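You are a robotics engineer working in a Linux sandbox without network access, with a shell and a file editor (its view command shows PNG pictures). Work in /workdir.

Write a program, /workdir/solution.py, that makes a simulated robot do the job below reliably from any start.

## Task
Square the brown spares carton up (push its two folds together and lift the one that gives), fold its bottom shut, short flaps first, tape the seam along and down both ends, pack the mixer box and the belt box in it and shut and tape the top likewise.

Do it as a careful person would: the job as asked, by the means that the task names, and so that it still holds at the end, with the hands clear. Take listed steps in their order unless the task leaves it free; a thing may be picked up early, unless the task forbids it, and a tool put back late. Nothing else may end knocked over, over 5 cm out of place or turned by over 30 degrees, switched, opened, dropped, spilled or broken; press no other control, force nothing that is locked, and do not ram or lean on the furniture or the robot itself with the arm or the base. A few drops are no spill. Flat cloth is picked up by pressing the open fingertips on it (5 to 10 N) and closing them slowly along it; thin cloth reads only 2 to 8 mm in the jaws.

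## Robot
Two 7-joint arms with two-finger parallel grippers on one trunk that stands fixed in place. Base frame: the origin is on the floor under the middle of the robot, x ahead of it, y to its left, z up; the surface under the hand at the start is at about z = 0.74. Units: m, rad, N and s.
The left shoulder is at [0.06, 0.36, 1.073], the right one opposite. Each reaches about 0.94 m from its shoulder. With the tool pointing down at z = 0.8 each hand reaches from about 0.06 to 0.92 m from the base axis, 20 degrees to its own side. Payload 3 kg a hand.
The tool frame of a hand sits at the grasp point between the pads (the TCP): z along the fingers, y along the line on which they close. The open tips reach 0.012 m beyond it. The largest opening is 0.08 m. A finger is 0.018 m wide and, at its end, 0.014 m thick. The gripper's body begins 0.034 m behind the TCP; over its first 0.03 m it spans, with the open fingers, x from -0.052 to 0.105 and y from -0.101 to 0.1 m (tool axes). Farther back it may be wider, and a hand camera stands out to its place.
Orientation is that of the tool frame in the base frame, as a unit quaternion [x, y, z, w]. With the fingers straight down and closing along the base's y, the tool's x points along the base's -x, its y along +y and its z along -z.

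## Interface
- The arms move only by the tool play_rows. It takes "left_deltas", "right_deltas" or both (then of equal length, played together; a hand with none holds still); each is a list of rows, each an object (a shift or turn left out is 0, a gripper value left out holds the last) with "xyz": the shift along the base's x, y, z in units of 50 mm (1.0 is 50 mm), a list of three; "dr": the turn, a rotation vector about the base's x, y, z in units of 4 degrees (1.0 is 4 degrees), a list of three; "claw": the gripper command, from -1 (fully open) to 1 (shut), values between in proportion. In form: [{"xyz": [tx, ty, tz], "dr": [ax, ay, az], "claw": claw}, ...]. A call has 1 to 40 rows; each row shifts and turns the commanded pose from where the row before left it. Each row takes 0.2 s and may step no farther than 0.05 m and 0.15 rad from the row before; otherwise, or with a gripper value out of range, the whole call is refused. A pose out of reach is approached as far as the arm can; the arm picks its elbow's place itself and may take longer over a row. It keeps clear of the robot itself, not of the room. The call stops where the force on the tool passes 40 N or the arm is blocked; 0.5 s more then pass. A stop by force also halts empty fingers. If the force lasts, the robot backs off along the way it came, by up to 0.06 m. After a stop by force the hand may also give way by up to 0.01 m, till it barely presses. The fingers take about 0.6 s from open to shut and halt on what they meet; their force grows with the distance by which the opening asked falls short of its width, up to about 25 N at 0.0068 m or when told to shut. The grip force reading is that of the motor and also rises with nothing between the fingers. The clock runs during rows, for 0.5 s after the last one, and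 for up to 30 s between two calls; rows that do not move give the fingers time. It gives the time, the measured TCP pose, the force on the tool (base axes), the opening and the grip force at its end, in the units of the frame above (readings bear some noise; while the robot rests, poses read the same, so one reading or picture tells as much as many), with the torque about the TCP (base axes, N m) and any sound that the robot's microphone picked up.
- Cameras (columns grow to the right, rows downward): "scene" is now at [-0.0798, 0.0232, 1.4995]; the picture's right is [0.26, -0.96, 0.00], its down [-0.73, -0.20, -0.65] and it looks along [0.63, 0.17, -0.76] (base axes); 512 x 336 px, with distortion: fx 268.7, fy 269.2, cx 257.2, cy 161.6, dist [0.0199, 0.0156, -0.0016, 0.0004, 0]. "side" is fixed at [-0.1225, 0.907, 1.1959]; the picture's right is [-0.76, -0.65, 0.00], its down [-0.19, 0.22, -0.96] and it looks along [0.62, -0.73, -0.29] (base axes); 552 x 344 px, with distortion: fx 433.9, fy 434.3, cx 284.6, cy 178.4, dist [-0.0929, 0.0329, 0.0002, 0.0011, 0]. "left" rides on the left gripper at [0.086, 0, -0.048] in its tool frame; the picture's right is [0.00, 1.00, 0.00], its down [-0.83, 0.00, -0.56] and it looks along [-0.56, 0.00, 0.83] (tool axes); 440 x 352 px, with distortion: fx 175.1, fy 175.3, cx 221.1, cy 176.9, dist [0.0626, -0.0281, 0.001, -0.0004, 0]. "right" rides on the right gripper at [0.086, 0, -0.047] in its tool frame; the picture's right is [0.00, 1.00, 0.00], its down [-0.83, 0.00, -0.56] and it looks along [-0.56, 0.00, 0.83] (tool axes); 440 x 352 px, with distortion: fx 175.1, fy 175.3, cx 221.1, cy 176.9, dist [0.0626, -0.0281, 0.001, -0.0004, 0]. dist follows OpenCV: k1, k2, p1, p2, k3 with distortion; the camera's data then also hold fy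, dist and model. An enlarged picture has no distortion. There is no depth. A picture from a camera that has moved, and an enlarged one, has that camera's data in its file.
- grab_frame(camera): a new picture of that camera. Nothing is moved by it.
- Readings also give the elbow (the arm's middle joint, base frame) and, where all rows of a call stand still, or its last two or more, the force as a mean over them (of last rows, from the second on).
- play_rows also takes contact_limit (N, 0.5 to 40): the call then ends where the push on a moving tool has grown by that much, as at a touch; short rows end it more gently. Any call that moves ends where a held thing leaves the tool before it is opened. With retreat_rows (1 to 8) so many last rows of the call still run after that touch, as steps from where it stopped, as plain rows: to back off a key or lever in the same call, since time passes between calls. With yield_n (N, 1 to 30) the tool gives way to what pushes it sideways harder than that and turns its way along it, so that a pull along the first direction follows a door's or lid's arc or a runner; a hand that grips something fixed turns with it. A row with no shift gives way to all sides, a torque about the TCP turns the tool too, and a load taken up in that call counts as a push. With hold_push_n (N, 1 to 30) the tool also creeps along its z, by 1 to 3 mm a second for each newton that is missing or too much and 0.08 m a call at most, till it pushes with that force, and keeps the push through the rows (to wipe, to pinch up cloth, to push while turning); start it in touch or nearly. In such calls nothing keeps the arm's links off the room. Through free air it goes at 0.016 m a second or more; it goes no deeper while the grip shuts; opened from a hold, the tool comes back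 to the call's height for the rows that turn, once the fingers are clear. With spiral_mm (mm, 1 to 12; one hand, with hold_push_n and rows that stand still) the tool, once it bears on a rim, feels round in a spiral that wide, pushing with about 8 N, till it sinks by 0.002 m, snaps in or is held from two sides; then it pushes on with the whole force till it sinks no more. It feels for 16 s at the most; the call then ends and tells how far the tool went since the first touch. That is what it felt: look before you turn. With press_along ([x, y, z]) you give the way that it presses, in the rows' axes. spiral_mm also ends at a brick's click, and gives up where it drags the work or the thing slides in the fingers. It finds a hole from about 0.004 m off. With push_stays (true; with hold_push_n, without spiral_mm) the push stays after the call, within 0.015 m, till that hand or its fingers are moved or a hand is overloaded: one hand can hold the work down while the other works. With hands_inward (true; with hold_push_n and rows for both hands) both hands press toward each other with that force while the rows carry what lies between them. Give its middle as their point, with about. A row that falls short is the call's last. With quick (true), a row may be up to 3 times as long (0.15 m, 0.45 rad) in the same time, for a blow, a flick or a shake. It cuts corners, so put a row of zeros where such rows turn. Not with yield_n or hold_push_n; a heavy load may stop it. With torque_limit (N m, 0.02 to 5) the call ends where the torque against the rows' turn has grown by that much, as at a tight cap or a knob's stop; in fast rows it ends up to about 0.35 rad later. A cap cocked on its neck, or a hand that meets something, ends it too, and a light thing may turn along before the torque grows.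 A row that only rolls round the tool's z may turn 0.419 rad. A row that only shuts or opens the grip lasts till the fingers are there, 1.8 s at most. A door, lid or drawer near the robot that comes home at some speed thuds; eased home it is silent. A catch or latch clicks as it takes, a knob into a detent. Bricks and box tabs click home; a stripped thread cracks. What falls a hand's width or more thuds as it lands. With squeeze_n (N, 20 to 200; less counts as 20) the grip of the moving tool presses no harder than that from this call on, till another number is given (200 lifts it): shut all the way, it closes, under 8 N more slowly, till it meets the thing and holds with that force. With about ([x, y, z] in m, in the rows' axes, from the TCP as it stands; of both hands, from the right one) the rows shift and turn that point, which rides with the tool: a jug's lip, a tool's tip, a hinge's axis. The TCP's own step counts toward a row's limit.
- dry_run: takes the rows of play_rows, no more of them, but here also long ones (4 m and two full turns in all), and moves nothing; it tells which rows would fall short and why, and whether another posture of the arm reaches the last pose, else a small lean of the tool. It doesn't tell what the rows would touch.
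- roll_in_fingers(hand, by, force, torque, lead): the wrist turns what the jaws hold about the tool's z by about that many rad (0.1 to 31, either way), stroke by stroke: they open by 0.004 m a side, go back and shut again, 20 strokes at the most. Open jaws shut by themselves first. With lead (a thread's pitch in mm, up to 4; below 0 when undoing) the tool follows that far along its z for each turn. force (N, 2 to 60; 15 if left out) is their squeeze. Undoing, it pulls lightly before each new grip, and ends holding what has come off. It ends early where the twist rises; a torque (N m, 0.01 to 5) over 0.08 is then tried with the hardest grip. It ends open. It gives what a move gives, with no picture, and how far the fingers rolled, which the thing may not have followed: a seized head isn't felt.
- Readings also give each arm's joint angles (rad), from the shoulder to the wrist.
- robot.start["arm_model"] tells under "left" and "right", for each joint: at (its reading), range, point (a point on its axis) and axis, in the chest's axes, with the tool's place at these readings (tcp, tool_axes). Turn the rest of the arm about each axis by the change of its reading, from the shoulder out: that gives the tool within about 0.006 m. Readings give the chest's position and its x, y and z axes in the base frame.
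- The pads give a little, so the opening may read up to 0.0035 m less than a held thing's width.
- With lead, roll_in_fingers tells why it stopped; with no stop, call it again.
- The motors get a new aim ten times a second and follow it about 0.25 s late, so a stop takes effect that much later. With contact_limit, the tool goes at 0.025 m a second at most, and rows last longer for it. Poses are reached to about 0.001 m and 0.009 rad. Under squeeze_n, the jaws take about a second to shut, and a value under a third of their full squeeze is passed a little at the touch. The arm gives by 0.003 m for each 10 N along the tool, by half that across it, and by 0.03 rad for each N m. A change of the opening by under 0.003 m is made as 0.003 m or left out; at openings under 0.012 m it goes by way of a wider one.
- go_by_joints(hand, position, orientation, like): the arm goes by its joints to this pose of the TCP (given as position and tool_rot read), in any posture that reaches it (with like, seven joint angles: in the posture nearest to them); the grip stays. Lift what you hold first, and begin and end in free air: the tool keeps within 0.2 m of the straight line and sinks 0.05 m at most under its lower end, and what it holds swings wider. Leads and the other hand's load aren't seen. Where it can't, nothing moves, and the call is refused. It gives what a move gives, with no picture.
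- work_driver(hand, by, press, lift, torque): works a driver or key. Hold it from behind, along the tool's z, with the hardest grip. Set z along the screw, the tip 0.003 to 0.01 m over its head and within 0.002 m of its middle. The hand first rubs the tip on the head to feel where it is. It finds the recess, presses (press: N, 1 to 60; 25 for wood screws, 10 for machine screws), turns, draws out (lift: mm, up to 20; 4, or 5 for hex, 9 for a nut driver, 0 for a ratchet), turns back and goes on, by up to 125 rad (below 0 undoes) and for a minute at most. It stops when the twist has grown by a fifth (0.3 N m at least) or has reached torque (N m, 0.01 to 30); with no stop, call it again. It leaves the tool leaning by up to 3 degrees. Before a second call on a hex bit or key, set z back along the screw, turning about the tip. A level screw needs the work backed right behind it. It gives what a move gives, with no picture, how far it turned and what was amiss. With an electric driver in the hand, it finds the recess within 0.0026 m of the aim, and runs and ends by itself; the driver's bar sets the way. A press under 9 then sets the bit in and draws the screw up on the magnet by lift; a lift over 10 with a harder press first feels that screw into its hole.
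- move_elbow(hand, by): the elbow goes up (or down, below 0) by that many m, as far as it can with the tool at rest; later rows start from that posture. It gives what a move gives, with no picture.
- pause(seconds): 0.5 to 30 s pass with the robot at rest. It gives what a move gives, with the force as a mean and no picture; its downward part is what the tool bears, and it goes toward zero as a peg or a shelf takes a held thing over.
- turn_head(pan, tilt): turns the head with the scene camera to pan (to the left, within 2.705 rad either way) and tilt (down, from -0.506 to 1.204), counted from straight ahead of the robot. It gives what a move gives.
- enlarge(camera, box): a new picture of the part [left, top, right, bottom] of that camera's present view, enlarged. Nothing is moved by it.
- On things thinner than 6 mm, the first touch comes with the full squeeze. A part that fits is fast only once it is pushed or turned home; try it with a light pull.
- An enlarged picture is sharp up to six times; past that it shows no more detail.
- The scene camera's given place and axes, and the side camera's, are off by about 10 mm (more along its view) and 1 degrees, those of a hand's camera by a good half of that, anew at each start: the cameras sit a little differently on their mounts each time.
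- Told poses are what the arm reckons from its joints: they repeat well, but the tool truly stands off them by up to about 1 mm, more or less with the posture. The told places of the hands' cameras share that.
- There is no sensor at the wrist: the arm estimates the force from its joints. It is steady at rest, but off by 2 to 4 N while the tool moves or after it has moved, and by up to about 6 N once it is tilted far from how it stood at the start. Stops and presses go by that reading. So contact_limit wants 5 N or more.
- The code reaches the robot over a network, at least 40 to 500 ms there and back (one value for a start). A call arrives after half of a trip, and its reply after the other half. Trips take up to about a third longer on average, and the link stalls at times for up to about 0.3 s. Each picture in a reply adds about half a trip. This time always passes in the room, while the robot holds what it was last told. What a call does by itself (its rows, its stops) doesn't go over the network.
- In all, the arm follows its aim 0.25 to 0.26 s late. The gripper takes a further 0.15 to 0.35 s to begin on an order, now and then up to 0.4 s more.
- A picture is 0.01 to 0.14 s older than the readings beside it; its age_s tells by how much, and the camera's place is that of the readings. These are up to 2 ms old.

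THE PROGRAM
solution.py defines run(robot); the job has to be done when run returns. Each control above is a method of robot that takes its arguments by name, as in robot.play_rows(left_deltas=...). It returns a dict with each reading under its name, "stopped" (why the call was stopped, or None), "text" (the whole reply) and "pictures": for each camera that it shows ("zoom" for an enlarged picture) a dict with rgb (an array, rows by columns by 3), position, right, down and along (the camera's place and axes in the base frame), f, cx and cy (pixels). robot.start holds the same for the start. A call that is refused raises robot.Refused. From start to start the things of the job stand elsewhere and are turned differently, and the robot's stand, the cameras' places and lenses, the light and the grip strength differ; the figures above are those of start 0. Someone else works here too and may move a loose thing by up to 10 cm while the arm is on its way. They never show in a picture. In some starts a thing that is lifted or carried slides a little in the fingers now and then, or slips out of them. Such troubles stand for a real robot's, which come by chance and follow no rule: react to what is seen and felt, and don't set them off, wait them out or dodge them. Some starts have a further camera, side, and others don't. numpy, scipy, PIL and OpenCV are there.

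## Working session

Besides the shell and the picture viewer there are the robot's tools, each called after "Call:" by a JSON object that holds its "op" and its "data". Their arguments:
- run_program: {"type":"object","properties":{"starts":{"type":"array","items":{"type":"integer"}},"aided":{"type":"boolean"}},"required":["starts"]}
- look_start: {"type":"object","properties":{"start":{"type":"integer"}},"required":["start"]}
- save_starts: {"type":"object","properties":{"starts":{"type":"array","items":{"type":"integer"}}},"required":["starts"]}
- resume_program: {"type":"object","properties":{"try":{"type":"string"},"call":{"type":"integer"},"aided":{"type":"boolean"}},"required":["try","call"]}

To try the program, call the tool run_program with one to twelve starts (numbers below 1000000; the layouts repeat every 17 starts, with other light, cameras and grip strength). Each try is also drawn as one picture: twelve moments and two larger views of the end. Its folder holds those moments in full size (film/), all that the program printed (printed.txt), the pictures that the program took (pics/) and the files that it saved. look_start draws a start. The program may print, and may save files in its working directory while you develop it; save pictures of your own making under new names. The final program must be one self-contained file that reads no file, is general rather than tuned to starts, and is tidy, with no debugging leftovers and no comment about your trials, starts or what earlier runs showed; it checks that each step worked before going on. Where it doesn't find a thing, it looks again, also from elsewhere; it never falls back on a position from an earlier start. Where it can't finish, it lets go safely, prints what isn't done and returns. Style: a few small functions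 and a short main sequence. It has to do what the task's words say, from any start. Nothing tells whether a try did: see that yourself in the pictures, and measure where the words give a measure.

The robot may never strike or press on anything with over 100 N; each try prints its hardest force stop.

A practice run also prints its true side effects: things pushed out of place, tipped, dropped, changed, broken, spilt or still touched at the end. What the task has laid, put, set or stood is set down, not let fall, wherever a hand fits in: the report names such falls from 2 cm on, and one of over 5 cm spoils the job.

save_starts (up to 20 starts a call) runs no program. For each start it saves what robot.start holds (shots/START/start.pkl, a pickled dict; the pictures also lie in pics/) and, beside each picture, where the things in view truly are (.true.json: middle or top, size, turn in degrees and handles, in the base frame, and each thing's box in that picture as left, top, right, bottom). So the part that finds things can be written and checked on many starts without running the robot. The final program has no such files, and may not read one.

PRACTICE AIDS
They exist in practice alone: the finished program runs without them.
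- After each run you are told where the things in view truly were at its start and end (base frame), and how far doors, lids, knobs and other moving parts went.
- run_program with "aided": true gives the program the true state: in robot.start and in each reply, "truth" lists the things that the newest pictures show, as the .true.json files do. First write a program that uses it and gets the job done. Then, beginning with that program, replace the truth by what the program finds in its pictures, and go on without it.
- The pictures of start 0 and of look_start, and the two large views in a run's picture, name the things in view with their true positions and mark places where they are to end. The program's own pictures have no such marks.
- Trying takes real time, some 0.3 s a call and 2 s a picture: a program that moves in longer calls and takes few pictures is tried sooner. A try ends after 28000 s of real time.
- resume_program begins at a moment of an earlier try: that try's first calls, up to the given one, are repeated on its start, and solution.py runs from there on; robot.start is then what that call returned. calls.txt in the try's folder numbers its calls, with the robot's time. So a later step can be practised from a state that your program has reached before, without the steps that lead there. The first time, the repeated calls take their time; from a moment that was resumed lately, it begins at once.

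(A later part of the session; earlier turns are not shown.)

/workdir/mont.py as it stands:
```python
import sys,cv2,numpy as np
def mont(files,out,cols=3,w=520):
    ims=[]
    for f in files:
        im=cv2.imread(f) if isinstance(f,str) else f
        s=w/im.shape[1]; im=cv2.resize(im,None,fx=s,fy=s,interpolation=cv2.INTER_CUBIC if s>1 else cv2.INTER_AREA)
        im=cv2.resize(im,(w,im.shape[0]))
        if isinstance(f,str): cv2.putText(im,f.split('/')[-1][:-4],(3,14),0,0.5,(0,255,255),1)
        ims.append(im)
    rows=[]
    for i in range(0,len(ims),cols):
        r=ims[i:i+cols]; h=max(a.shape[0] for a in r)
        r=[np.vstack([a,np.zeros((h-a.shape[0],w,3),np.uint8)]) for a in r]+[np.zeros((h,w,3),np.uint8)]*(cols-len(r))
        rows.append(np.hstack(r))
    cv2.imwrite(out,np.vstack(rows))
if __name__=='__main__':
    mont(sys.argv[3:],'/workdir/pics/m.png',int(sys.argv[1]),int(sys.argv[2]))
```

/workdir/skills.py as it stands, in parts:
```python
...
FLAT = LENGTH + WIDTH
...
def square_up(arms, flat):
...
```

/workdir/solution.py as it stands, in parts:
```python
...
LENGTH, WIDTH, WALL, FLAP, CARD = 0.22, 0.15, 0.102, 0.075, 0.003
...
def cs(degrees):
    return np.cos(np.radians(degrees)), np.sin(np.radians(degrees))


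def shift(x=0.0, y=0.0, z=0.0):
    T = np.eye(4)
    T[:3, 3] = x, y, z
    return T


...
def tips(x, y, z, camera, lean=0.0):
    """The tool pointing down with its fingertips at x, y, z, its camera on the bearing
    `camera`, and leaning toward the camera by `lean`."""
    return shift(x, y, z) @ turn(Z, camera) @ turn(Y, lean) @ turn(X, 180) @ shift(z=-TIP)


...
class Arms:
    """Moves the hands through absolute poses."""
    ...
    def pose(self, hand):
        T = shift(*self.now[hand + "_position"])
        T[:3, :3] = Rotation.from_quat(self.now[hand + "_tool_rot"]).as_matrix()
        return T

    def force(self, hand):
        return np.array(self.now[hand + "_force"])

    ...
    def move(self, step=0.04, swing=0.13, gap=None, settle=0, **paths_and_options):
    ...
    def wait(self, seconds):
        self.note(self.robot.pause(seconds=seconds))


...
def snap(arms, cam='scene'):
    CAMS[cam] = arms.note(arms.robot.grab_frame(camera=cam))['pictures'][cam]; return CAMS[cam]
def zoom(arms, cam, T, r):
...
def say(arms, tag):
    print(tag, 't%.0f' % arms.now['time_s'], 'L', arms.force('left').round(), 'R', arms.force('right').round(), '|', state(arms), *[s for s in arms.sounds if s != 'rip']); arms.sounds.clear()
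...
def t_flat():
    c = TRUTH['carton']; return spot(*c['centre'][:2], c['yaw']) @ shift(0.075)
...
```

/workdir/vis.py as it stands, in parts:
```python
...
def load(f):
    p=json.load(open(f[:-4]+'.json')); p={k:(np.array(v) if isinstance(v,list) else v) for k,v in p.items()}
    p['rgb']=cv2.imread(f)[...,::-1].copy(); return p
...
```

```bash
cd /workdir; ls; cat mk.sh; cat core.py
```

```text
aid.py
core.py
kin.py
last.sh
layouts.py
lib0.py
mk.sh
mont.py
pics
runs
shots
skills.py
solution.py
start0
vis.py
#!/bin/bash
cd /workdir; cat core.py skills.py aid.py - > solution.py
import cv2
import numpy as np
from scipy.optimize import least_squares
from scipy.spatial.transform import Rotation

X, Y, Z = np.eye(3)
HANDS = ("left", "right")
TABLE = 0.74
TIP = 0.012                      # the fingertips stand this far beyond the TCP
LENGTH, WIDTH, WALL, FLAP, CARD = 0.22, 0.15, 0.102, 0.075, 0.003


class Trouble(Exception):
    """A step did not work."""


def cs(degrees):
    return np.cos(np.radians(degrees)), np.sin(np.radians(degrees))


def shift(x=0.0, y=0.0, z=0.0):
    T = np.eye(4)
    T[:3, 3] = x, y, z
    return T


def turn(axis, degrees):
    T = np.eye(4)
    T[:3, :3] = Rotation.from_rotvec(np.radians(degrees) * axis).as_matrix()
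    return T


def spot(x, y, yaw):
    """A frame on the table top."""
    return shift(x, y, TABLE) @ turn(Z, yaw)


def yaw_of(T):
    return np.degrees(np.arctan2(T[1, 0], T[0, 0]))


def wrap(degrees, period=360):
    return (degrees + period / 2) % period - period / 2


def tips(x, y, z, camera, lean=0.0):
    """The tool pointing down with its fingertips at x, y, z, its camera on the bearing
    `camera`, and leaning toward the camera by `lean`."""
    return shift(x, y, z) @ turn(Z, camera) @ turn(Y, lean) @ turn(X, 180) @ shift(z=-TIP)


def step_between(A, B):
    return B[:3, 3] - A[:3, 3], Rotation.from_matrix(B[:3, :3] @ A[:3, :3].T).as_rotvec()


class Arms:
    """Moves the hands through absolute poses."""

    def __init__(self, robot):
        self.robot, self.now, self.sounds = robot, dict(robot.start), []
        self.aim = {hand: self.pose(hand) for hand in HANDS}

    def note(self, reply):
        self.now.update(reply)
        self.sounds += str(reply.get("heard") or "").replace(",", " ").split()
        return reply

    def pose(self, hand):
        T = shift(*self.now[hand + "_position"])
        T[:3, :3] = Rotation.from_quat(self.now[hand + "_tool_rot"]).as_matrix()
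        return T

    def force(self, hand):
        return np.array(self.now[hand + "_force"])

    def rows(self, paths, step, swing):
        rows = {hand: [] for hand in paths}
        for i in range(max(map(len, paths.values()))):
            goals = {hand: path[min(i, len(path) - 1)] for hand, path in paths.items()}
            steps = {hand: step_between(self.aim[hand], goal) for hand, goal in goals.items()}
            n = 1 + int(max(max(np.linalg.norm(d) / step, np.linalg.norm(r) / swing) for d, r in steps.values()))
            for hand, (d, r) in steps.items():
                rows[hand] += [{"xyz": list(d / n / 0.05), "dr": list(np.degrees(r) / n / 4)} for _ in range(n)]
            self.aim.update(goals)
        return rows

    def move(self, step=0.04, swing=0.13, gap=None, settle=0, **paths_and_options):
        paths = {hand: paths_and_options.pop(hand) for hand in HANDS if hand in paths_and_options}
        rows = self.rows(paths, step, swing)
        for played in rows.values():
            played += [{"xyz": [0, 0, 0]} for _ in range(settle)]
            if gap is not None:
                played[0]["claw"] = 1 - gap / 0.04
        for i in range(0, len(played), 40):
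            part = {hand + "_deltas": rows[hand][i:i + 40] for hand in rows}
            reply = self.note(self.robot.play_rows(**part, **paths_and_options))
            if reply["stopped"]:
                print('STOP', reply['stopped'][:100])
                break
        off = max(np.linalg.norm(step_between(self.aim[hand], self.pose(hand))[0]) for hand in rows)
        if off > 0.02 and not reply['stopped']: print('OFF', round(off,3), [l for l in reply['text'].split('\n') if 'short' in l or 'reach' in l])
        if reply["stopped"] or off > 0.02 or "hold_push_n" in paths_and_options:
            self.aim.update({hand: self.pose(hand) for hand in rows})
        return not reply["stopped"] and off <= 0.02

    def both(self, frame, path, **options):
        """The left hand follows the path, the right one its image half a turn about the frame's z."""
        return self.move(left=[frame @ T for T in path], right=[frame @ turn(Z, 180) @ T for T in path], **options)

    def grip(self, hand, gap):
        self.note(self.robot.play_rows(**{hand + "_deltas": [{"claw": 1 - gap / 0.04}]}))
        return self.now[hand + "_finger_gap"]

    def wait(self, seconds):
        self.note(self.robot.pause(seconds=seconds))
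```

```bash
cd /workdir; cat skills.py; cat aid.py; tail -30 solution.py; ls runs
```

```text
PARK = {"left": tips(0.42, 0.36, 1.08, 180), "right": tips(0.42, -0.46, 1.08, 180)}
FLAT = LENGTH + WIDTH
UPSIDE_DOWN, UPRIGHT = 0.177, 0.105          # height of the long flaps' creases over the table


def park(arms):
    arms.move(**{hand: [PARK[hand]] for hand in HANDS})


def drag_flat(arms, start, goal):
    press = lambda z: tips(-0.12, 0, z, 180)
    arms.both(start, [press(0.12), press(0.018)], gap=0.06)
    arms.both(start, [press(0.0045)], step=0.004, settle=2); say(arms, 'pressed')
    d, r = step_between(start, goal)
    way = [shift(*(k * d)) @ start @ turn(Z, k * np.degrees(r[2])) for k in np.linspace(0, 1, 9)[1:]]
    arms.move(left=[F @ press(0.0045) for F in way], right=[F @ turn(Z, 180) @ press(0.0045) for F in way], step=0.015, swing=0.06, settle=2); say(arms, 'dragged')
    arms.both(goal, [press(0.1)])


def square_up(arms, flat):
    base = flat @ shift(-FLAT / 2)

    def stop(x, z=0.0015):
        return base @ tips(x - 0.009, 0, z, 180)

    def lifter(angle, inward=0.0, lean=0.0, press=0.0):
        c, s = cs(angle)
        fold = shift(LENGTH + (WIDTH - press) * c - inward, 0, CARD + (WIDTH - press) * s)
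        return base @ fold @ tips(0, 0, 0, 0, -lean) @ shift(0.009 + 0.003 * min(1, angle / 60), 0, 0.007 - 0.0055 * (angle == 0))

    arms.move(left=[stop(-0.012, 0.1), stop(-0.012, 0.018)], right=[shift(z=0.1) @ lifter(0, -0.012), shift(z=0.017) @ lifter(0, -0.012)], gap=0.06)
    arms.move(left=[stop(-0.012), stop(0.012)], right=[lifter(0, -0.012), lifter(0, 0.012)], step=0.004, settle=2); say(arms, 'push')
    stages = [(7, 0.012, 0), (12, 0.008, 0), (20, 0.005, 0), (28, 0.003, 5), (36, 0.002, 10), (45, 0.002, 15)]
    arms.move(left=[stop(inward) for _, inward, _ in stages], right=[lifter(*stage) for stage in stages], step=0.005); say(arms, 45)
    stages = [(52, 20, 0), (60, 25, 0), (70, 30, 0), (80, 35, 0), (85, 35, 0.002), (88, 35, 0.005)]
    clear = lambda angle: 0.002 - max(0, 0.043 - 0.059 / np.tan(np.radians(angle)))
    arms.move(left=[stop(clear(angle)) for angle, _, _ in stages], right=[lifter(angle, 0.002, lean, press) for angle, lean, press in stages], step=0.006, settle=2); say(arms, 88)
    arms.move(left=[stop(-0.05, 0.008), stop(-0.06, 0.05), stop(-0.19, 0.2)]); say(arms, 'left away')
    arms.move(right=[lifter(angle, 0, 35, 0.007) for angle in (92, 102, 110)], step=0.008); say(arms, 110)
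    arms.move(right=[lifter(angle, 0, 35, 0.006) for angle in (118, 125, 131, 137)], step=0.008); say(arms, 137)
    arms.wait(15); say(arms, 'held')
    back = [(131, 0.005), (125, 0.005), (118, 0.004), (110, 0.003), (102, 0.002), (95, 0), (90, -0.004), (88, -0.02), (88, -0.08)]
    arms.move(right=[lifter(angle, min(0, press / 2), 35, press) for angle, press in back], step=0.01); say(arms, 'done')


def stand_up(arms, tube, goal):
    """tube: x along the long side, y toward the top flaps."""
    reach = WALL / 2 + FLAP
    hold = shift(0, 0.015 - reach, (WIDTH + CARD) / 2) @ turn(X, -90) @ turn(Z, 180)
    lying = tube @ shift(z=WIDTH / 2 + CARD)
    grasp = lying @ hold
    arms.move(left=[shift(z=0.1) @ grasp @ shift(z=-0.07), grasp @ shift(z=-0.045), grasp], gap=0.05); say(arms, 'at flap')
    print(arms.grip("left", 0))
    d, yaw = step_between(tube, goal)[0], (yaw_of(goal) + 180 - yaw_of(tube)) % 360 - 180 
    yaw = (yaw_of(goal) - yaw_of(tube)) % 360
    way = [shift(z=0.012) @ grasp]
    for k in np.linspace(0, 1, 10)[1:]:
        c, s = cs(90 * k)
        way.append(shift(*(k * d)) @ tube @ shift(z=0.012 + reach * s + (WIDTH / 2 + CARD) * c) @ turn(Z, k * yaw) @ turn(X, -90 * k) @ hold)
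    arms.move(left=way, step=0.025, swing=0.1, settle=2); say(arms, 'hang')
    arms.move(left=[shift(z=-0.012) @ way[-1]], step=0.004); say(arms, 'down')
    arms.grip("left", 0.05)
    arms.move(left=[shift(z=0.08) @ way[-1]]); say(arms, 'free')


def on_flap(crease, angle, along, lean, pad, face=1):
    """Where the fingertips' middle is, (outward, up), when they touch a flap `along` from its crease."""
    c, s = cs(angle)
    off = face * (pad * abs(cs(angle + lean)[0]) + (CARD if face > 0 else 0))
    return crease[0] - along * s + off * c, crease[1] + along * c + off * s


def fold_short_flaps(arms, carton, rim):
    lean = 12

    def straddle(angle, out=0.0, up=0.0):
        x, z = on_flap((LENGTH / 2, rim - 0.004), angle, 0.042, lean, 0.007)
        return shift(x + out, 0, z + up) @ turn(Y, lean) @ shift(0.047) @ tips(0, 0, 0, 90)

    arms.both(carton, [straddle(0, 0.02, 0.08)], gap=0.08)
    arms.both(carton, [straddle(0, 0.02)] + [straddle(angle) for angle in range(0, 91, 15)], step=0.01); say(arms, 90)
    arms.both(carton, [straddle(angle) for angle in (105, 120, 135, 148, 158)], step=0.008); say(arms, 158)
    arms.wait(5)
    arms.both(carton, [straddle(angle) for angle in (135, 110, 90)] + [straddle(80, 0.005, 0.01), straddle(80, 0.02, 0.11)], step=0.015); say(arms, 'shorts')


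def long_flap_tips(rim, angle, lean, face=1, off=0.0, up=0.0):
    y, z = on_flap((WIDTH / 2, rim), angle, 0.053, lean, 0.009, face)
    return tips(0, y + off, z + up, 90, lean)


def fold_long_flaps(arms, carton, rim, start=0):
    lean = lambda angle: np.interp(angle, [-70, 0], [75, 32])
    push = lambda angle, off=0.0, up=0.0: long_flap_tips(rim, angle, lean(angle), 1, off, up)
    arms.both(carton, [push(start, 0.04, 0.09), push(start, 0.04)], gap=0.06)
    arms.both(carton, [push(angle) for angle in range(start, 91, 15)] + [push(95)], step=0.01, swing=0.08); say(arms, 'longs down')
    arms.wait(20)
    arms.both(carton, [push(angle) for angle in (75, 60, 45)] + [push(30, 0.01), push(30, 0.02, 0.1)], step=0.015); say(arms, 'longs')


def spread_long_flaps(arms, carton):
    push = lambda angle, off=0.0, up=0.0: long_flap_tips(UPRIGHT, angle, 22, -1, off, up)
    arms.both(carton, [push(0, -0.018, 0.09)], gap=0.06)
    arms.both(carton, [push(0, -0.018)] + [push(-angle) for angle in range(0, 121, 15)], step=0.01); say(arms, 'spread down')
    arms.wait(3)
    arms.both(carton, [push(-angle) for angle in (95, 70, 50)] + [push(-40, 0, 0.1)], step=0.015); say(arms, 'spread')


GRIP_AT = 0.045
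ROLLER = (0.235 - GRIP_AT, -0.0345)


def take_gun(arms, gun):
    grasp = gun @ tips(GRIP_AT, 0, 0.015, 180)
    arms.move(right=[shift(z=0.15) @ grasp, shift(z=0.04) @ grasp], gap=0.06)
    arms.move(right=[grasp], step=0.015)
    print('gap', arms.grip("right", 0))
    arms.move(right=[shift(z=0.03) @ grasp], step=0.01)
    arms.move(right=[shift(z=0.26) @ grasp])
    return grasp


def return_gun(arms, grasp):
    arms.move(right=[shift(z=0.26) @ grasp, shift(z=0.02) @ grasp])
    arms.move(right=[grasp], step=0.004); say(arms, 'gun down')
    arms.grip("right", 0.06)
    arms.move(right=[shift(z=0.15) @ grasp])


def gun_pose(lid, x, z, lean):
    """The roller's middle at x, z of the lid; lean: of the handle from upright, in the way of travel."""
    return lid @ shift(x, 0.002, z) @ turn(Y, -lean) @ turn(X, -90) @ turn(Z, -90) @ shift(ROLLER[0], -ROLLER[1])


def tape_seam(arms, carton, rim):
    lid = carton @ shift(z=rim + CARD)
    end, r = LENGTH / 2 + CARD, 0.008
    G = lambda x, z, lean: gun_pose(lid, x, z, lean)
    clamp = lambda z: lid @ tips(-0.06, 0, z + 0.002, 180, 12)
    steady = lambda z: lid @ tips(0.02, 0.056, z + 0.005, 90, 35)
    tsay = lambda tag: gsay(arms, tag, lid)
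    arms.move(right=[G(0, 0.1, 0), G(end + 0.027, 0.1, 0), G(end + 0.027, 0.02, 0)])
    arms.move(left=[shift(z=0.06) @ PARK['left'], clamp(0.12), clamp(0.055)], gap=0.065)
    arms.move(left=[clamp(-0.006)], step=0.008, settle=2); tsay('clamp')
    arms.move(right=[G(end + 0.022, -0.05, -5)], step=0.02, settle=2); tsay('near')
    arms.move(right=[G(end + r, -0.05, -5)], step=0.003, settle=2); tsay('press')
    corner = lambda a: (end - 0.002 + (r + 0.002) * cs(a)[0], -0.002 + (r + 0.002) * cs(a)[1])
    arms.move(right=[G(*corner(a), -5) for a in range(0, 91, 15)] + [G(0.07, r, -5)], step=0.004, settle=2); tsay('top')
    arms.move(left=[clamp(0.06), steady(0.06), steady(0.01)], step=0.03)
    arms.move(left=[steady(-0.006)], step=0.004, settle=2); tsay('steady')
    arms.move(right=[G(0, r, 10), G(0.002 - end, r, 30)], step=0.006, settle=2); tsay('top')
    arms.move(right=[G(-corner(a)[0], corner(a)[1], 30 + (90 - a) / 8) for a in range(75, -1, -15)] + [G(-end - r, -0.05, 45)], step=0.004, settle=2); tsay('down')
    for lean in (38, 32, 26, 20, 14):
        c, s = cs(90 - lean)
        arms.move(right=[G(-end - r - max(0, -0.013 * c + 0.0255 * s - 0.012), -0.05, lean)], swing=0.03, settle=2); tsay(lean)
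    zoom(arms, 'side', lid @ shift(-0.1, 0, -0.02), 0.09)
    arms.move(right=[G(-end - 0.04, -0.05, 14)], step=0.005, settle=2); tsay('off')
    arms.move(right=[G(-end - 0.04, 0.08, 5), G(-0.05, 0.1, 0)]); tsay('away')
    arms.move(left=[steady(0.08), PARK['left']])


def roll_over(arms, carton, before, after, pitch):
    """A quarter turn about the carton's y between the two hands. before, after: height of its middle."""
    def hand(side, angle, out, z):
        return carton @ shift(z=z) @ turn(Y, angle) @ tips(0, side * (WIDTH / 2 + CARD + out), 0, side * 90, 45)

    def play(way, **options):
        return arms.move(left=[hand(1, *q) for q in way], right=[hand(-1, *q) for q in way], **options)

    play([(pitch, 0.06, 0.3), (pitch, 0.04, before), (pitch, 0.02, before)], gap=0.05)
    play([(pitch, 0.001, before)], step=0.004, settle=2); say(arms, 'squeezed')
    way = [(pitch + a, 0.001, 0.01 + before * cs(a)[0] + after * cs(a)[1]) for a in range(0, 91, 10)]
    play(way, step=0.015, swing=0.08, settle=2); say(arms, 'turned')
    play([(pitch + 90, 0.001, after)], step=0.004); say(arms, 'down')
    play([(pitch + 90, 0.03, after)], step=0.008)
    play([(pitch + 90, 0.05, after + 0.08), (0, 0.06, 0.25)]); say(arms, 'rolled')


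def pack(arms, box, height, carton, floor):
    lean = -12
    box = box @ turn(Z, 180 * (abs(wrap(yaw_of(box) - 110)) > 90))
    hold = tips(0, 0, height - 0.014, 0, lean)
    arms.move(left=[shift(z=0.2) @ box @ hold, shift(z=0.04) @ box @ hold], gap=0.08)
    arms.move(left=[box @ hold], step=0.012)
    print('gap', arms.grip("left", 0))
    goal = carton @ shift(z=floor) @ turn(Z, 90) @ hold
    over = shift(z=0.205 - floor) @ goal
    arms.move(left=[shift(z=0.205) @ box @ hold, over], settle=2); say(arms, 'over')
    arms.move(left=[shift(z=0.02) @ goal], step=0.015, settle=2); say(arms, 'in')
    arms.move(left=[goal], step=0.004, settle=2); say(arms, 'down'); zoom(arms, 'side', carton @ shift(z=0.12), 0.15)
    arms.grip("left", 0.075)
    arms.move(left=[over], step=0.02); say(arms, 'out')


np.set_printoptions(precision=3, suppress=True, linewidth=200)
TRUTH = {}
CAMS = {}
_note = Arms.note
def _note2(self, reply):
    for t in reply.get('truth') or []: TRUTH[t['name'].replace('brown spares carton', '').strip() or 'carton'] = t
    return _note(self, reply)
Arms.note = _note2
def snap(arms, cam='scene'):
    CAMS[cam] = arms.note(arms.robot.grab_frame(camera=cam))['pictures'][cam]; return CAMS[cam]
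def zoom(arms, cam, T, r):
    if cam not in arms.robot.start['pictures'] and cam not in CAMS:
        try: snap(arms, cam)
        except Exception: return
    if cam in HANDS or cam not in CAMS: snap(arms, cam)
    pic = CAMS[cam]; P = T[:3, 3] - pic['position']; d = P @ pic['along']; f = pic['f']
    u, v, k = pic['cx'] + f * (P @ pic['right']) / d, pic['cy'] + f * (P @ pic['down']) / d, r * f / d; h, w = pic['rgb'].shape[:2]
    try: return arms.note(arms.robot.enlarge(camera=cam, box=[int(max(0, u - k * 1.4)), int(max(0, v - k)), int(min(w, u + k * 1.4)), int(min(h, v + k))]))
    except Exception as e: print('no zoom')
def state(arms):
    T = {t['name'].replace('brown spares carton', '').strip() or 'carton': t for t in arms.now.get('truth') or []}
    ab = lambda n: ''.join(w[0] for w in n.split()).replace('bbf', 'Bb').replace('btf', 'Bt')
    a = ' '.join('%s=%d' % (ab(n), t['now']) for n, t in sorted(T.items()) if 'now' in t and abs(t['now']) >= 1.5 and n not in ('back wall', 'right wall'))
    c = T.get('carton'); return a + ('' if c is None else ' %s y%d t%d' % (c['centre'], c['yaw'], c['tilt']))
def say(arms, tag):
    print(tag, 't%.0f' % arms.now['time_s'], 'L', arms.force('left').round(), 'R', arms.force('right').round(), '|', state(arms), *[s for s in arms.sounds if s != 'rip']); arms.sounds.clear()
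def gsay(arms, tag, lid):
    c = (np.linalg.inv(lid) @ arms.pose('right') @ shift(-ROLLER[0], ROLLER[1]))[:3, 3] * 1e3
    print(tag, 'roller', c.round(1), 'F', (arms.force('right') @ lid[:3, :3]).round(1), arms.now['right_finger_gap'], 'LF', arms.force('left').round(), *arms.sounds); arms.sounds.clear()
def t_flat():
    c = TRUTH['carton']; return spot(*c['centre'][:2], c['yaw']) @ shift(0.075)
def t_tube():
    c = TRUTH['carton']; return spot(*c['centre'][:2], c['yaw'])
def t_carton():
    l, r = np.array(TRUTH['left wall']['centre']), np.array(TRUTH['right wall']['centre']); d = l - r
    return spot(*(l + r)[:2] / 2, 20 + wrap(np.degrees(np.arctan2(d[1], d[0])) - 20, 180))
def t_gun():
    g = TRUTH['red tape gun']; return spot(*g['handles'][0][:2], g['yaw'])
def t_box(name):
    g = TRUTH[name]; return spot(*g['centre'][:2], g['yaw'])
    c = T.get('carton'); return a + ('' if c is None else ' %s y%d t%d' % (c['centre'], c['yaw'], c['tilt']))
def say(arms, tag):
    print(tag, 't%.0f' % arms.now['time_s'], 'L', arms.force('left').round(), 'R', arms.force('right').round(), '|', state(arms), *[s for s in arms.sounds if s != 'rip']); arms.sounds.clear()
def gsay(arms, tag, lid):
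    c = (np.linalg.inv(lid) @ arms.pose('right') @ shift(-ROLLER[0], ROLLER[1]))[:3, 3] * 1e3
    print(tag, 'roller', c.round(1), 'F', (arms.force('right') @ lid[:3, :3]).round(1), arms.now['right_finger_gap'], 'LF', arms.force('left').round(), *arms.sounds); arms.sounds.clear()
def t_flat():
    c = TRUTH['carton']; return spot(*c['centre'][:2], c['yaw']) @ shift(0.075)
def t_tube():
    c = TRUTH['carton']; return spot(*c['centre'][:2], c['yaw'])
def t_carton():
    l, r = np.array(TRUTH['left wall']['centre']), np.array(TRUTH['right wall']['centre']); d = l - r
    return spot(*(l + r)[:2] / 2, 20 + wrap(np.degrees(np.arctan2(d[1], d[0])) - 20, 180))
def t_gun():
    g = TRUTH['red tape gun']; return spot(*g['handles'][0][:2], g['yaw'])
def t_box(name):
    g = TRUTH[name]; return spot(*g['centre'][:2], g['yaw'])
def run(robot):
    arms=Arms(robot); snap(arms,'side')
    base=spot(0.572,-0.035,-90)@shift(-0.11)
    def stop(x, z=0.0015): return base @ tips(x - 0.009, 0, z, 180)
    def lifter(angle, inward=0.0, lean=0.0, press=0.0):
        c, s = cs(angle)
        fold = shift(LENGTH + (WIDTH - press) * c - inward, 0, CARD + (WIDTH - press) * s)
        return base @ fold @ tips(0, 0, 0, 0, -lean) @ shift(0.009 + 0.003 * min(1, angle / 60), 0, 0.007 - 0.0055 * (angle == 0))
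    arms.aim={'left':stop(-0.039),'right':lifter(88,0.002,35,0.005)}
    zoom(arms,'side',base@shift(0.22,0,0.15),0.06)
    for x in (-0.041,-0.044,-0.047,-0.05,-0.055,-0.06):
        arms.move(left=[stop(x)],settle=2); say(arms,x); print((arms.pose('right')-arms.aim['right'])[:3,3]*1e3)
    zoom(arms,'side',base@shift(0.22,0,0.15),0.06)
002_start1
003_start1
004_start1
005_start1
006_start1
007_start1
008_start1
009_start1
010_start1
011_start1
012_start1
013_start1
014_start1
015_start1
016_start1
017_start1
018_start1
019_start1
020_start1
021_start1
022_start1
023_start1
024_start1
025_start1
026_start1
```

View /workdir/start0/pics/000_side.png

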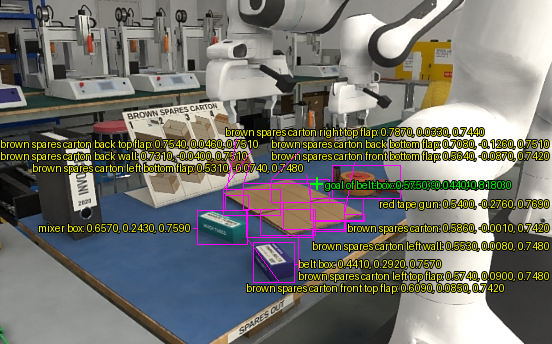

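```bash
cd /workdir; cat runs/025_start1/printed.txt; cat runs/025_start1/calls.txt | cut -c1-200 | head -30; cat runs/026_start1/printed.txt; ls runs/025_start1 runs/025_start1/film; cat last.sh; python3 -c "
import json
for t in json.load(open('shots/1/pics/000_scene.true.json')) : print(t)
" | cut -c1-400
```

```text
pressed t11 L [-2.  2.  9.] R [-5. -2. 16.] | lw=2 [0.585, -0.035, 0.743] y-90 t0
dragged t14 L [ 5.  4. 10.] R [ 8. -2. 15.] | lw=2 [0.573, -0.035, 0.742] y-90 t0
flat t15 L [0. 1. 0.] R [ 0. -0. -0.] | lw=2 [0.572, -0.035, 0.742] y-90 t0
push t21 L [-3. 27.  7.] R [ -0. -29.   3.] | lw=2 [0.572, -0.034, 0.742] y-90 t0
45 t27 L [-0.  4. -0.] R [ 1. -4.  1.] | lw=45 [0.572, -0.036, 0.742] y-90 t0
88 t33 L [1. 8. 6.] R [-2. -6. 12.] | lw=88 [0.572, -0.036, 0.742] y-90 t0
left away t36 L [-0.  0. -1.] R [1. 0. 0.] | lw=34 [0.571, 0.023, 0.742] y-90 t0
110 t38 L [-0. -1. -0.] R [1. 1. 1.] | lw=34 [0.571, 0.023, 0.742] y-90 t0
137 t41 L [-1.  1.  2.] R [2. 1. 0.] | lw=34 [0.571, 0.023, 0.742] y-90 t0
held t57 L [-1.  1.  2.] R [2. 1. 0.] | lw=34 [0.571, 0.023, 0.742] y-90 t0
done t63 L [0. 1. 0.] R [1. 1. 0.] | lw=34 [0.571, 0.023, 0.742] y-90 t0
at flap t72 L [0. 2. 1.] R [ 1.  0. -1.] | lw=34 [0.571, 0.023, 0.742] y-90 t0
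0.0
hang t81 L [-0.  1.  2.] R [-0.  0. -0.] | lw=34 [0.571, 0.023, 0.742] y-90 t0
down t82 L [1. 1. 2.] R [-0.  0. -0.] | lw=34 [0.571, 0.023, 0.742] y-90 t0
free t85 L [-0.  0.  1.] R [ 1.  1. -1.] | lw=34 [0.571, 0.023, 0.742] y-90 t0
stood t89 L [-1.  1. -1.] R [0. 0. 0.] | lw=34 [0.571, 0.023, 0.742] y-90 t0
[ 0.571 -0.039  0.74 ] 90.2580873513362
OFF 0.033582345871246394 time_s: 96.4
left_position: [0.5573, 0.168, 1.0429]
left_tool_rot: [-0.001, 0.995, -0.098, 0.0]
left_force: [-0.4, 1.1, 1.4]
left_wrist_torque: [0.0, -0.04, 0.0]
left_finger_gap: 0.0798
left_finger_force: 0.0
left_joint angles: [-1.328, 0.367, 1.717, 2.213, -0.23, 0.92, 0.52]
left_elbow: [0.164, 0.4
OFF 0.16063191075818342 time_s: 97.7
left_position: [0.5586, 0.1657, 1.0345]
left_tool_rot: [-0.001, 0.995, -0.097, 0.0]
left_force: [-0.3, -0.4, 2.1]
left_wrist_torque: [0.06, -0.08, 0.0]
left_finger_gap: 0.0798
left_finger_force: 0.1
left_joint angles: [-1.286, 0.356, 1.672, 2.218, -0.223, 0.897, 0.515]
left_elbow: [0.16
90 t98 L [-0. -0.  2.] R [ 0. -0.  1.] | lw=34 [0.571, 0.023, 0.742] y-90 t0
OFF 0.1827098180234579 time_s: 99.5
left_position: [0.5595, 0.1616, 1.0286]
left_tool_rot: [-0.001, 0.995, -0.098, 0.0]
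left_force: [-0.3, 1.7, 2.5]
left_wrist_torque: [-0.11, 0.08, 0.05]
left_finger_gap: 0.0798
left_finger_force: 0.0
left_joint angles: [-1.246, 0.349, 1.634, 2.22, -0.22, 0.881, 0.517]
left_elbow: [0.1711
158 t100 L [-0.  2.  2.] R [ 0. -1.  0.] | lw=34 [0.571, 0.023, 0.742] y-90 t0
OFF 0.08090787888289606 time_s: 106.5
left_position: [0.5604, 0.1558, 1.0169]
left_tool_rot: [-0.002, 0.995, -0.097, 0.0]
left_force: [-0.6, 1.7, 2.9]
left_wrist_torque: [0.04, -0.08, 0.02]
left_finger_gap: 0.0798
left_finger_force: 0.0
left_joint angles: [-1.171, 0.344, 1.564, 2.224, -0.216, 0.852, 0.52]
left_elbow: [0.17
shorts t106 L [-1.  2.  3.] R [ 0. -1.  1.] | lw=34 [0.571, 0.023, 0.742] y-90 t0
OFF 0.26876709671007293 time_s: 108.1
left_position: [0.5435, 0.1275, 1.0248]
left_tool_rot: [-0.002, 0.996, -0.085, 0.04]
left_force: [-0.3, -0.3, 0.8]
left_wrist_torque: [0.08, -0.03, 0.05]
left_finger_gap: 0.0598
left_finger_force: 0.1
left_joint angles: [-1.281, 0.288, 1.733, 2.286, -0.236, 0.77, 0.6]
left_elbow: [0.16
OFF 0.24525296691364087 time_s: 109.6
left_position: [0.5404, 0.121, 1.023]
left_tool_rot: [-0.002, 0.995, -0.08, 0.051]
left_force: [-0.5, 1.6, 2.2]
left_wrist_torque: [-0.1, -0.04, 0.06]
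left_finger_gap: 0.0598
left_finger_force: 0.0
left_joint angles: [-1.203, 0.442, 1.691, 2.283, -0.485, 0.801, 0.792]
left_elbow: [0.18
longs down t110 L [-0.  2.  2.] R [-0.  0. -0.] | lw=34 [0.571, 0.023, 0.742] y-90 t0
OFF 0.23889810816968096 time_s: 131.8
left_position: [0.5407, 0.111, 1.0187]
left_tool_rot: [-0.001, 0.995, -0.075, 0.063]
left_force: [-0.5, 0.9, 1.7]
left_wrist_torque: [0.08, 0.02, 0.06]
left_finger_gap: 0.0598
left_finger_force: 0.0
left_joint angles: [-1.162, 0.41, 1.665, 2.288, -0.492, 0.763, 0.812]
left_elbow: [0.18
longs t132 L [-0.  1.  2.] R [-0. -0.  0.] | lw=34 [0.571, 0.023, 0.742] y-90 t0
1 3.5 s play_rows
2 3.9 s grab_frame
3 8.9 s play_rows
4 11.0 s play_rows
5 13.9 s play_rows
6 15.4 s play_rows
7 17.6 s play_rows
8 21.3 s play_rows
9 27.4 s play_rows
10 33.3 s play_rows
11 35.7 s play_rows
12 38.4 s play_rows
13 41.3 s play_rows
14 57.2 s pause
15 63.3 s play_rows
16 63.7 s grab_frame
17 67.3 s play_rows
18 72.0 s play_rows
19 73.8 s play_rows
20 80.7 s play_rows
21 82.3 s play_rows
22 83.9 s play_rows
23 85.4 s play_rows
24 88.7 s play_rows
25 89.1 s grab_frame
26 96.4 s play_rows
27 97.7 s play_rows
28 99.5 s play_rows
29 105.4 s pause
30 106.5 s play_rows
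-0.041 t36 L [0. 6. 5.] R [-1. -4. 11.] | lw=88 [0.572, -0.036, 0.742] y-90 t0
[ 0.6   -1.778  4.61 ]
-0.044 t37 L [-1.  0.  1.] R [-0. -3. 10.] | lw=89 [0.572, -0.036, 0.742] y-90 t0
[ 0.4   -0.978  4.51 ]
-0.047 t39 L [ 0. -0.  0.] R [-0. -2. 10.] | lw=89 [0.572, -0.036, 0.742] y-90 t0
[ 0.4   -0.678  4.41 ]
-0.05 t40 L [0. 0. 1.] R [-0. -2. 10.] | lw=89 [0.572, -0.036, 0.742] y-90 t0
[ 0.5   -0.678  4.41 ]
-0.055 t42 L [-0. -0.  1.] R [ 0. -2. 10.] | lw=89 [0.572, -0.036, 0.742] y-90 t0
[ 0.5   -0.778  4.41 ]
-0.06 t43 L [ 1. -1.  1.] R [ 1. -1.  4.] | lw=89 [0.572, -0.035, 0.742] y-90 t0
[ 0.2   -1.278  1.81 ]
runs/025_start1:
calls.txt
film
film.png
pics
printed.txt
solution.py

runs/025_start1/film:
00_0s.png
01_9s.png
02_14s.png
03_27s.png
04_38s.png
05_63s.png
06_64s.png
07_81s.png
08_89s.png
09_105s.png
10_131s.png
11_138s.png
#!/bin/bash
# last.sh cols width pattern [n]
d=$(ls -d /workdir/runs/* | tail -n 1); echo $d; tail -n 1 $d/calls.txt
python3 /workdir/mont.py $1 $2 $(ls $d/pics/*$3.png | tail -n ${4:-12})
time_s
things
```

```bash
cd /workdir; sed -n '/^def run/,$p' runs/025_start1/solution.py
python3 - <<'E'
import re
s=open('skills.py').read()
a=s.index('def square_up'); b=s.index('def stand_up')
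new='''def square_up(arms, flat):
    base = flat @ shift(-FLAT / 2)

    def stop(x, z=0.0015):
        return base @ tips(x - 0.009, 0, z, 180)

    def lifter(angle, inward=0.0, lean=0.0, deep=0.007):
        c, s = cs(angle)
        fold = shift(LENGTH + WIDTH * c - inward, 0, CARD + WIDTH * s)
        return base @ fold @ tips(0, 0, 0, 0, -lean) @ shift(0.009 + 0.003 * min(1, angle / 60), 0, deep)

    arms.move(left=[stop(-0.012, 0.1), stop(-0.012, 0.018)], right=[shift(z=0.1) @ lifter(0, -0.012), shift(z=0.022) @ lifter(0, -0.012)], gap=0.06)
    arms.move(left=[stop(-0.012), stop(0.012)], right=[lifter(0, -0.012, 0, 0.0015), lifter(0, 0.012, 0, 0.0015)], step=0.004, settle=2); say(arms, 'push')
    stages = [(7, 0.012, 0), (12, 0.008, 0), (20, 0.005, 0), (28, 0.003, 5), (36, 0.002, 10), (45, 0.002, 15)]
    arms.move(left=[stop(inward) for _, inward, _ in stages], right=[lifter(*stage) for stage in stages], step=0.005); say(arms, 45)
    clear = lambda angle: 0.002 - max(0, 0.043 - 0.059 / np.tan(np.radians(angle)))
    stages = (52, 60, 70, 80, 88)
    arms.move(left=[stop(clear(angle)) for angle in stages], right=[lifter(angle, 0.002, 20) for angle in stages], step=0.006, settle=2); say(arms, 88)
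    for deep in (0.02, 0.035, 0.04, 0.043, 0.046):
        arms.move(right=[lifter(88, 0.002, 20, deep)], step=0.005, settle=2); say(arms, deep); print((arms.pose('right')-arms.aim['right'])[:3,3]*1e3)
        if arms.force('right')[2] > 9: break
    zoom(arms,'side',base@shift(0.22,0,0.15),0.08)
    arms.move(left=[stop(-0.05, 0.008), stop(-0.06, 0.05), stop(-0.19, 0.2)]); say(arms, 'left away')
    arms.move(right=[lifter(angle, 0, 20, deep) for angle in (92, 102, 110)], step=0.008); say(arms, 110)
    arms.move(right=[lifter(angle, 0, 20, deep) for angle in (118, 125, 131, 135)], step=0.008); say(arms, 135)
    arms.wait(15); say(arms, 'held')
    arms.move(right=[lifter(angle, 0, 20, deep - 0.004) for angle in (131, 125, 118, 110, 102, 95)] + [lifter(90, -0.004, 20, deep - 0.01), lifter(90, -0.02, 20, deep - 0.01), lifter(90, -0.03, 20, -0.05)], step=0.01); say(arms, 'done')


'''
open('skills.py','w').write(s[:a]+new+s[b:])
E
./mk.sh <<'E'
def run(robot):
    arms=Arms(robot); snap(arms,'side')
    square_up(arms, t_flat())
E
```

```text
def run(robot):
    arms=Arms(robot); park(arms); snap(arms)
    drag_flat(arms,t_flat(),spot(0.57,-0.11,-90)); say(arms,'flat')
    square_up(arms,t_flat()); snap(arms)
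    arms.move(right=[PARK['right']])
    stand_up(arms,t_tube(),spot(0.55,-0.12,20)); park(arms); snap(arms); say(arms,'stood'); print(t_carton()[:3,3],yaw_of(t_carton()))
    fold_short_flaps(arms,t_carton(),UPSIDE_DOWN)
    fold_long_flaps(arms,t_carton(),UPSIDE_DOWN); park(arms); snap(arms)
```

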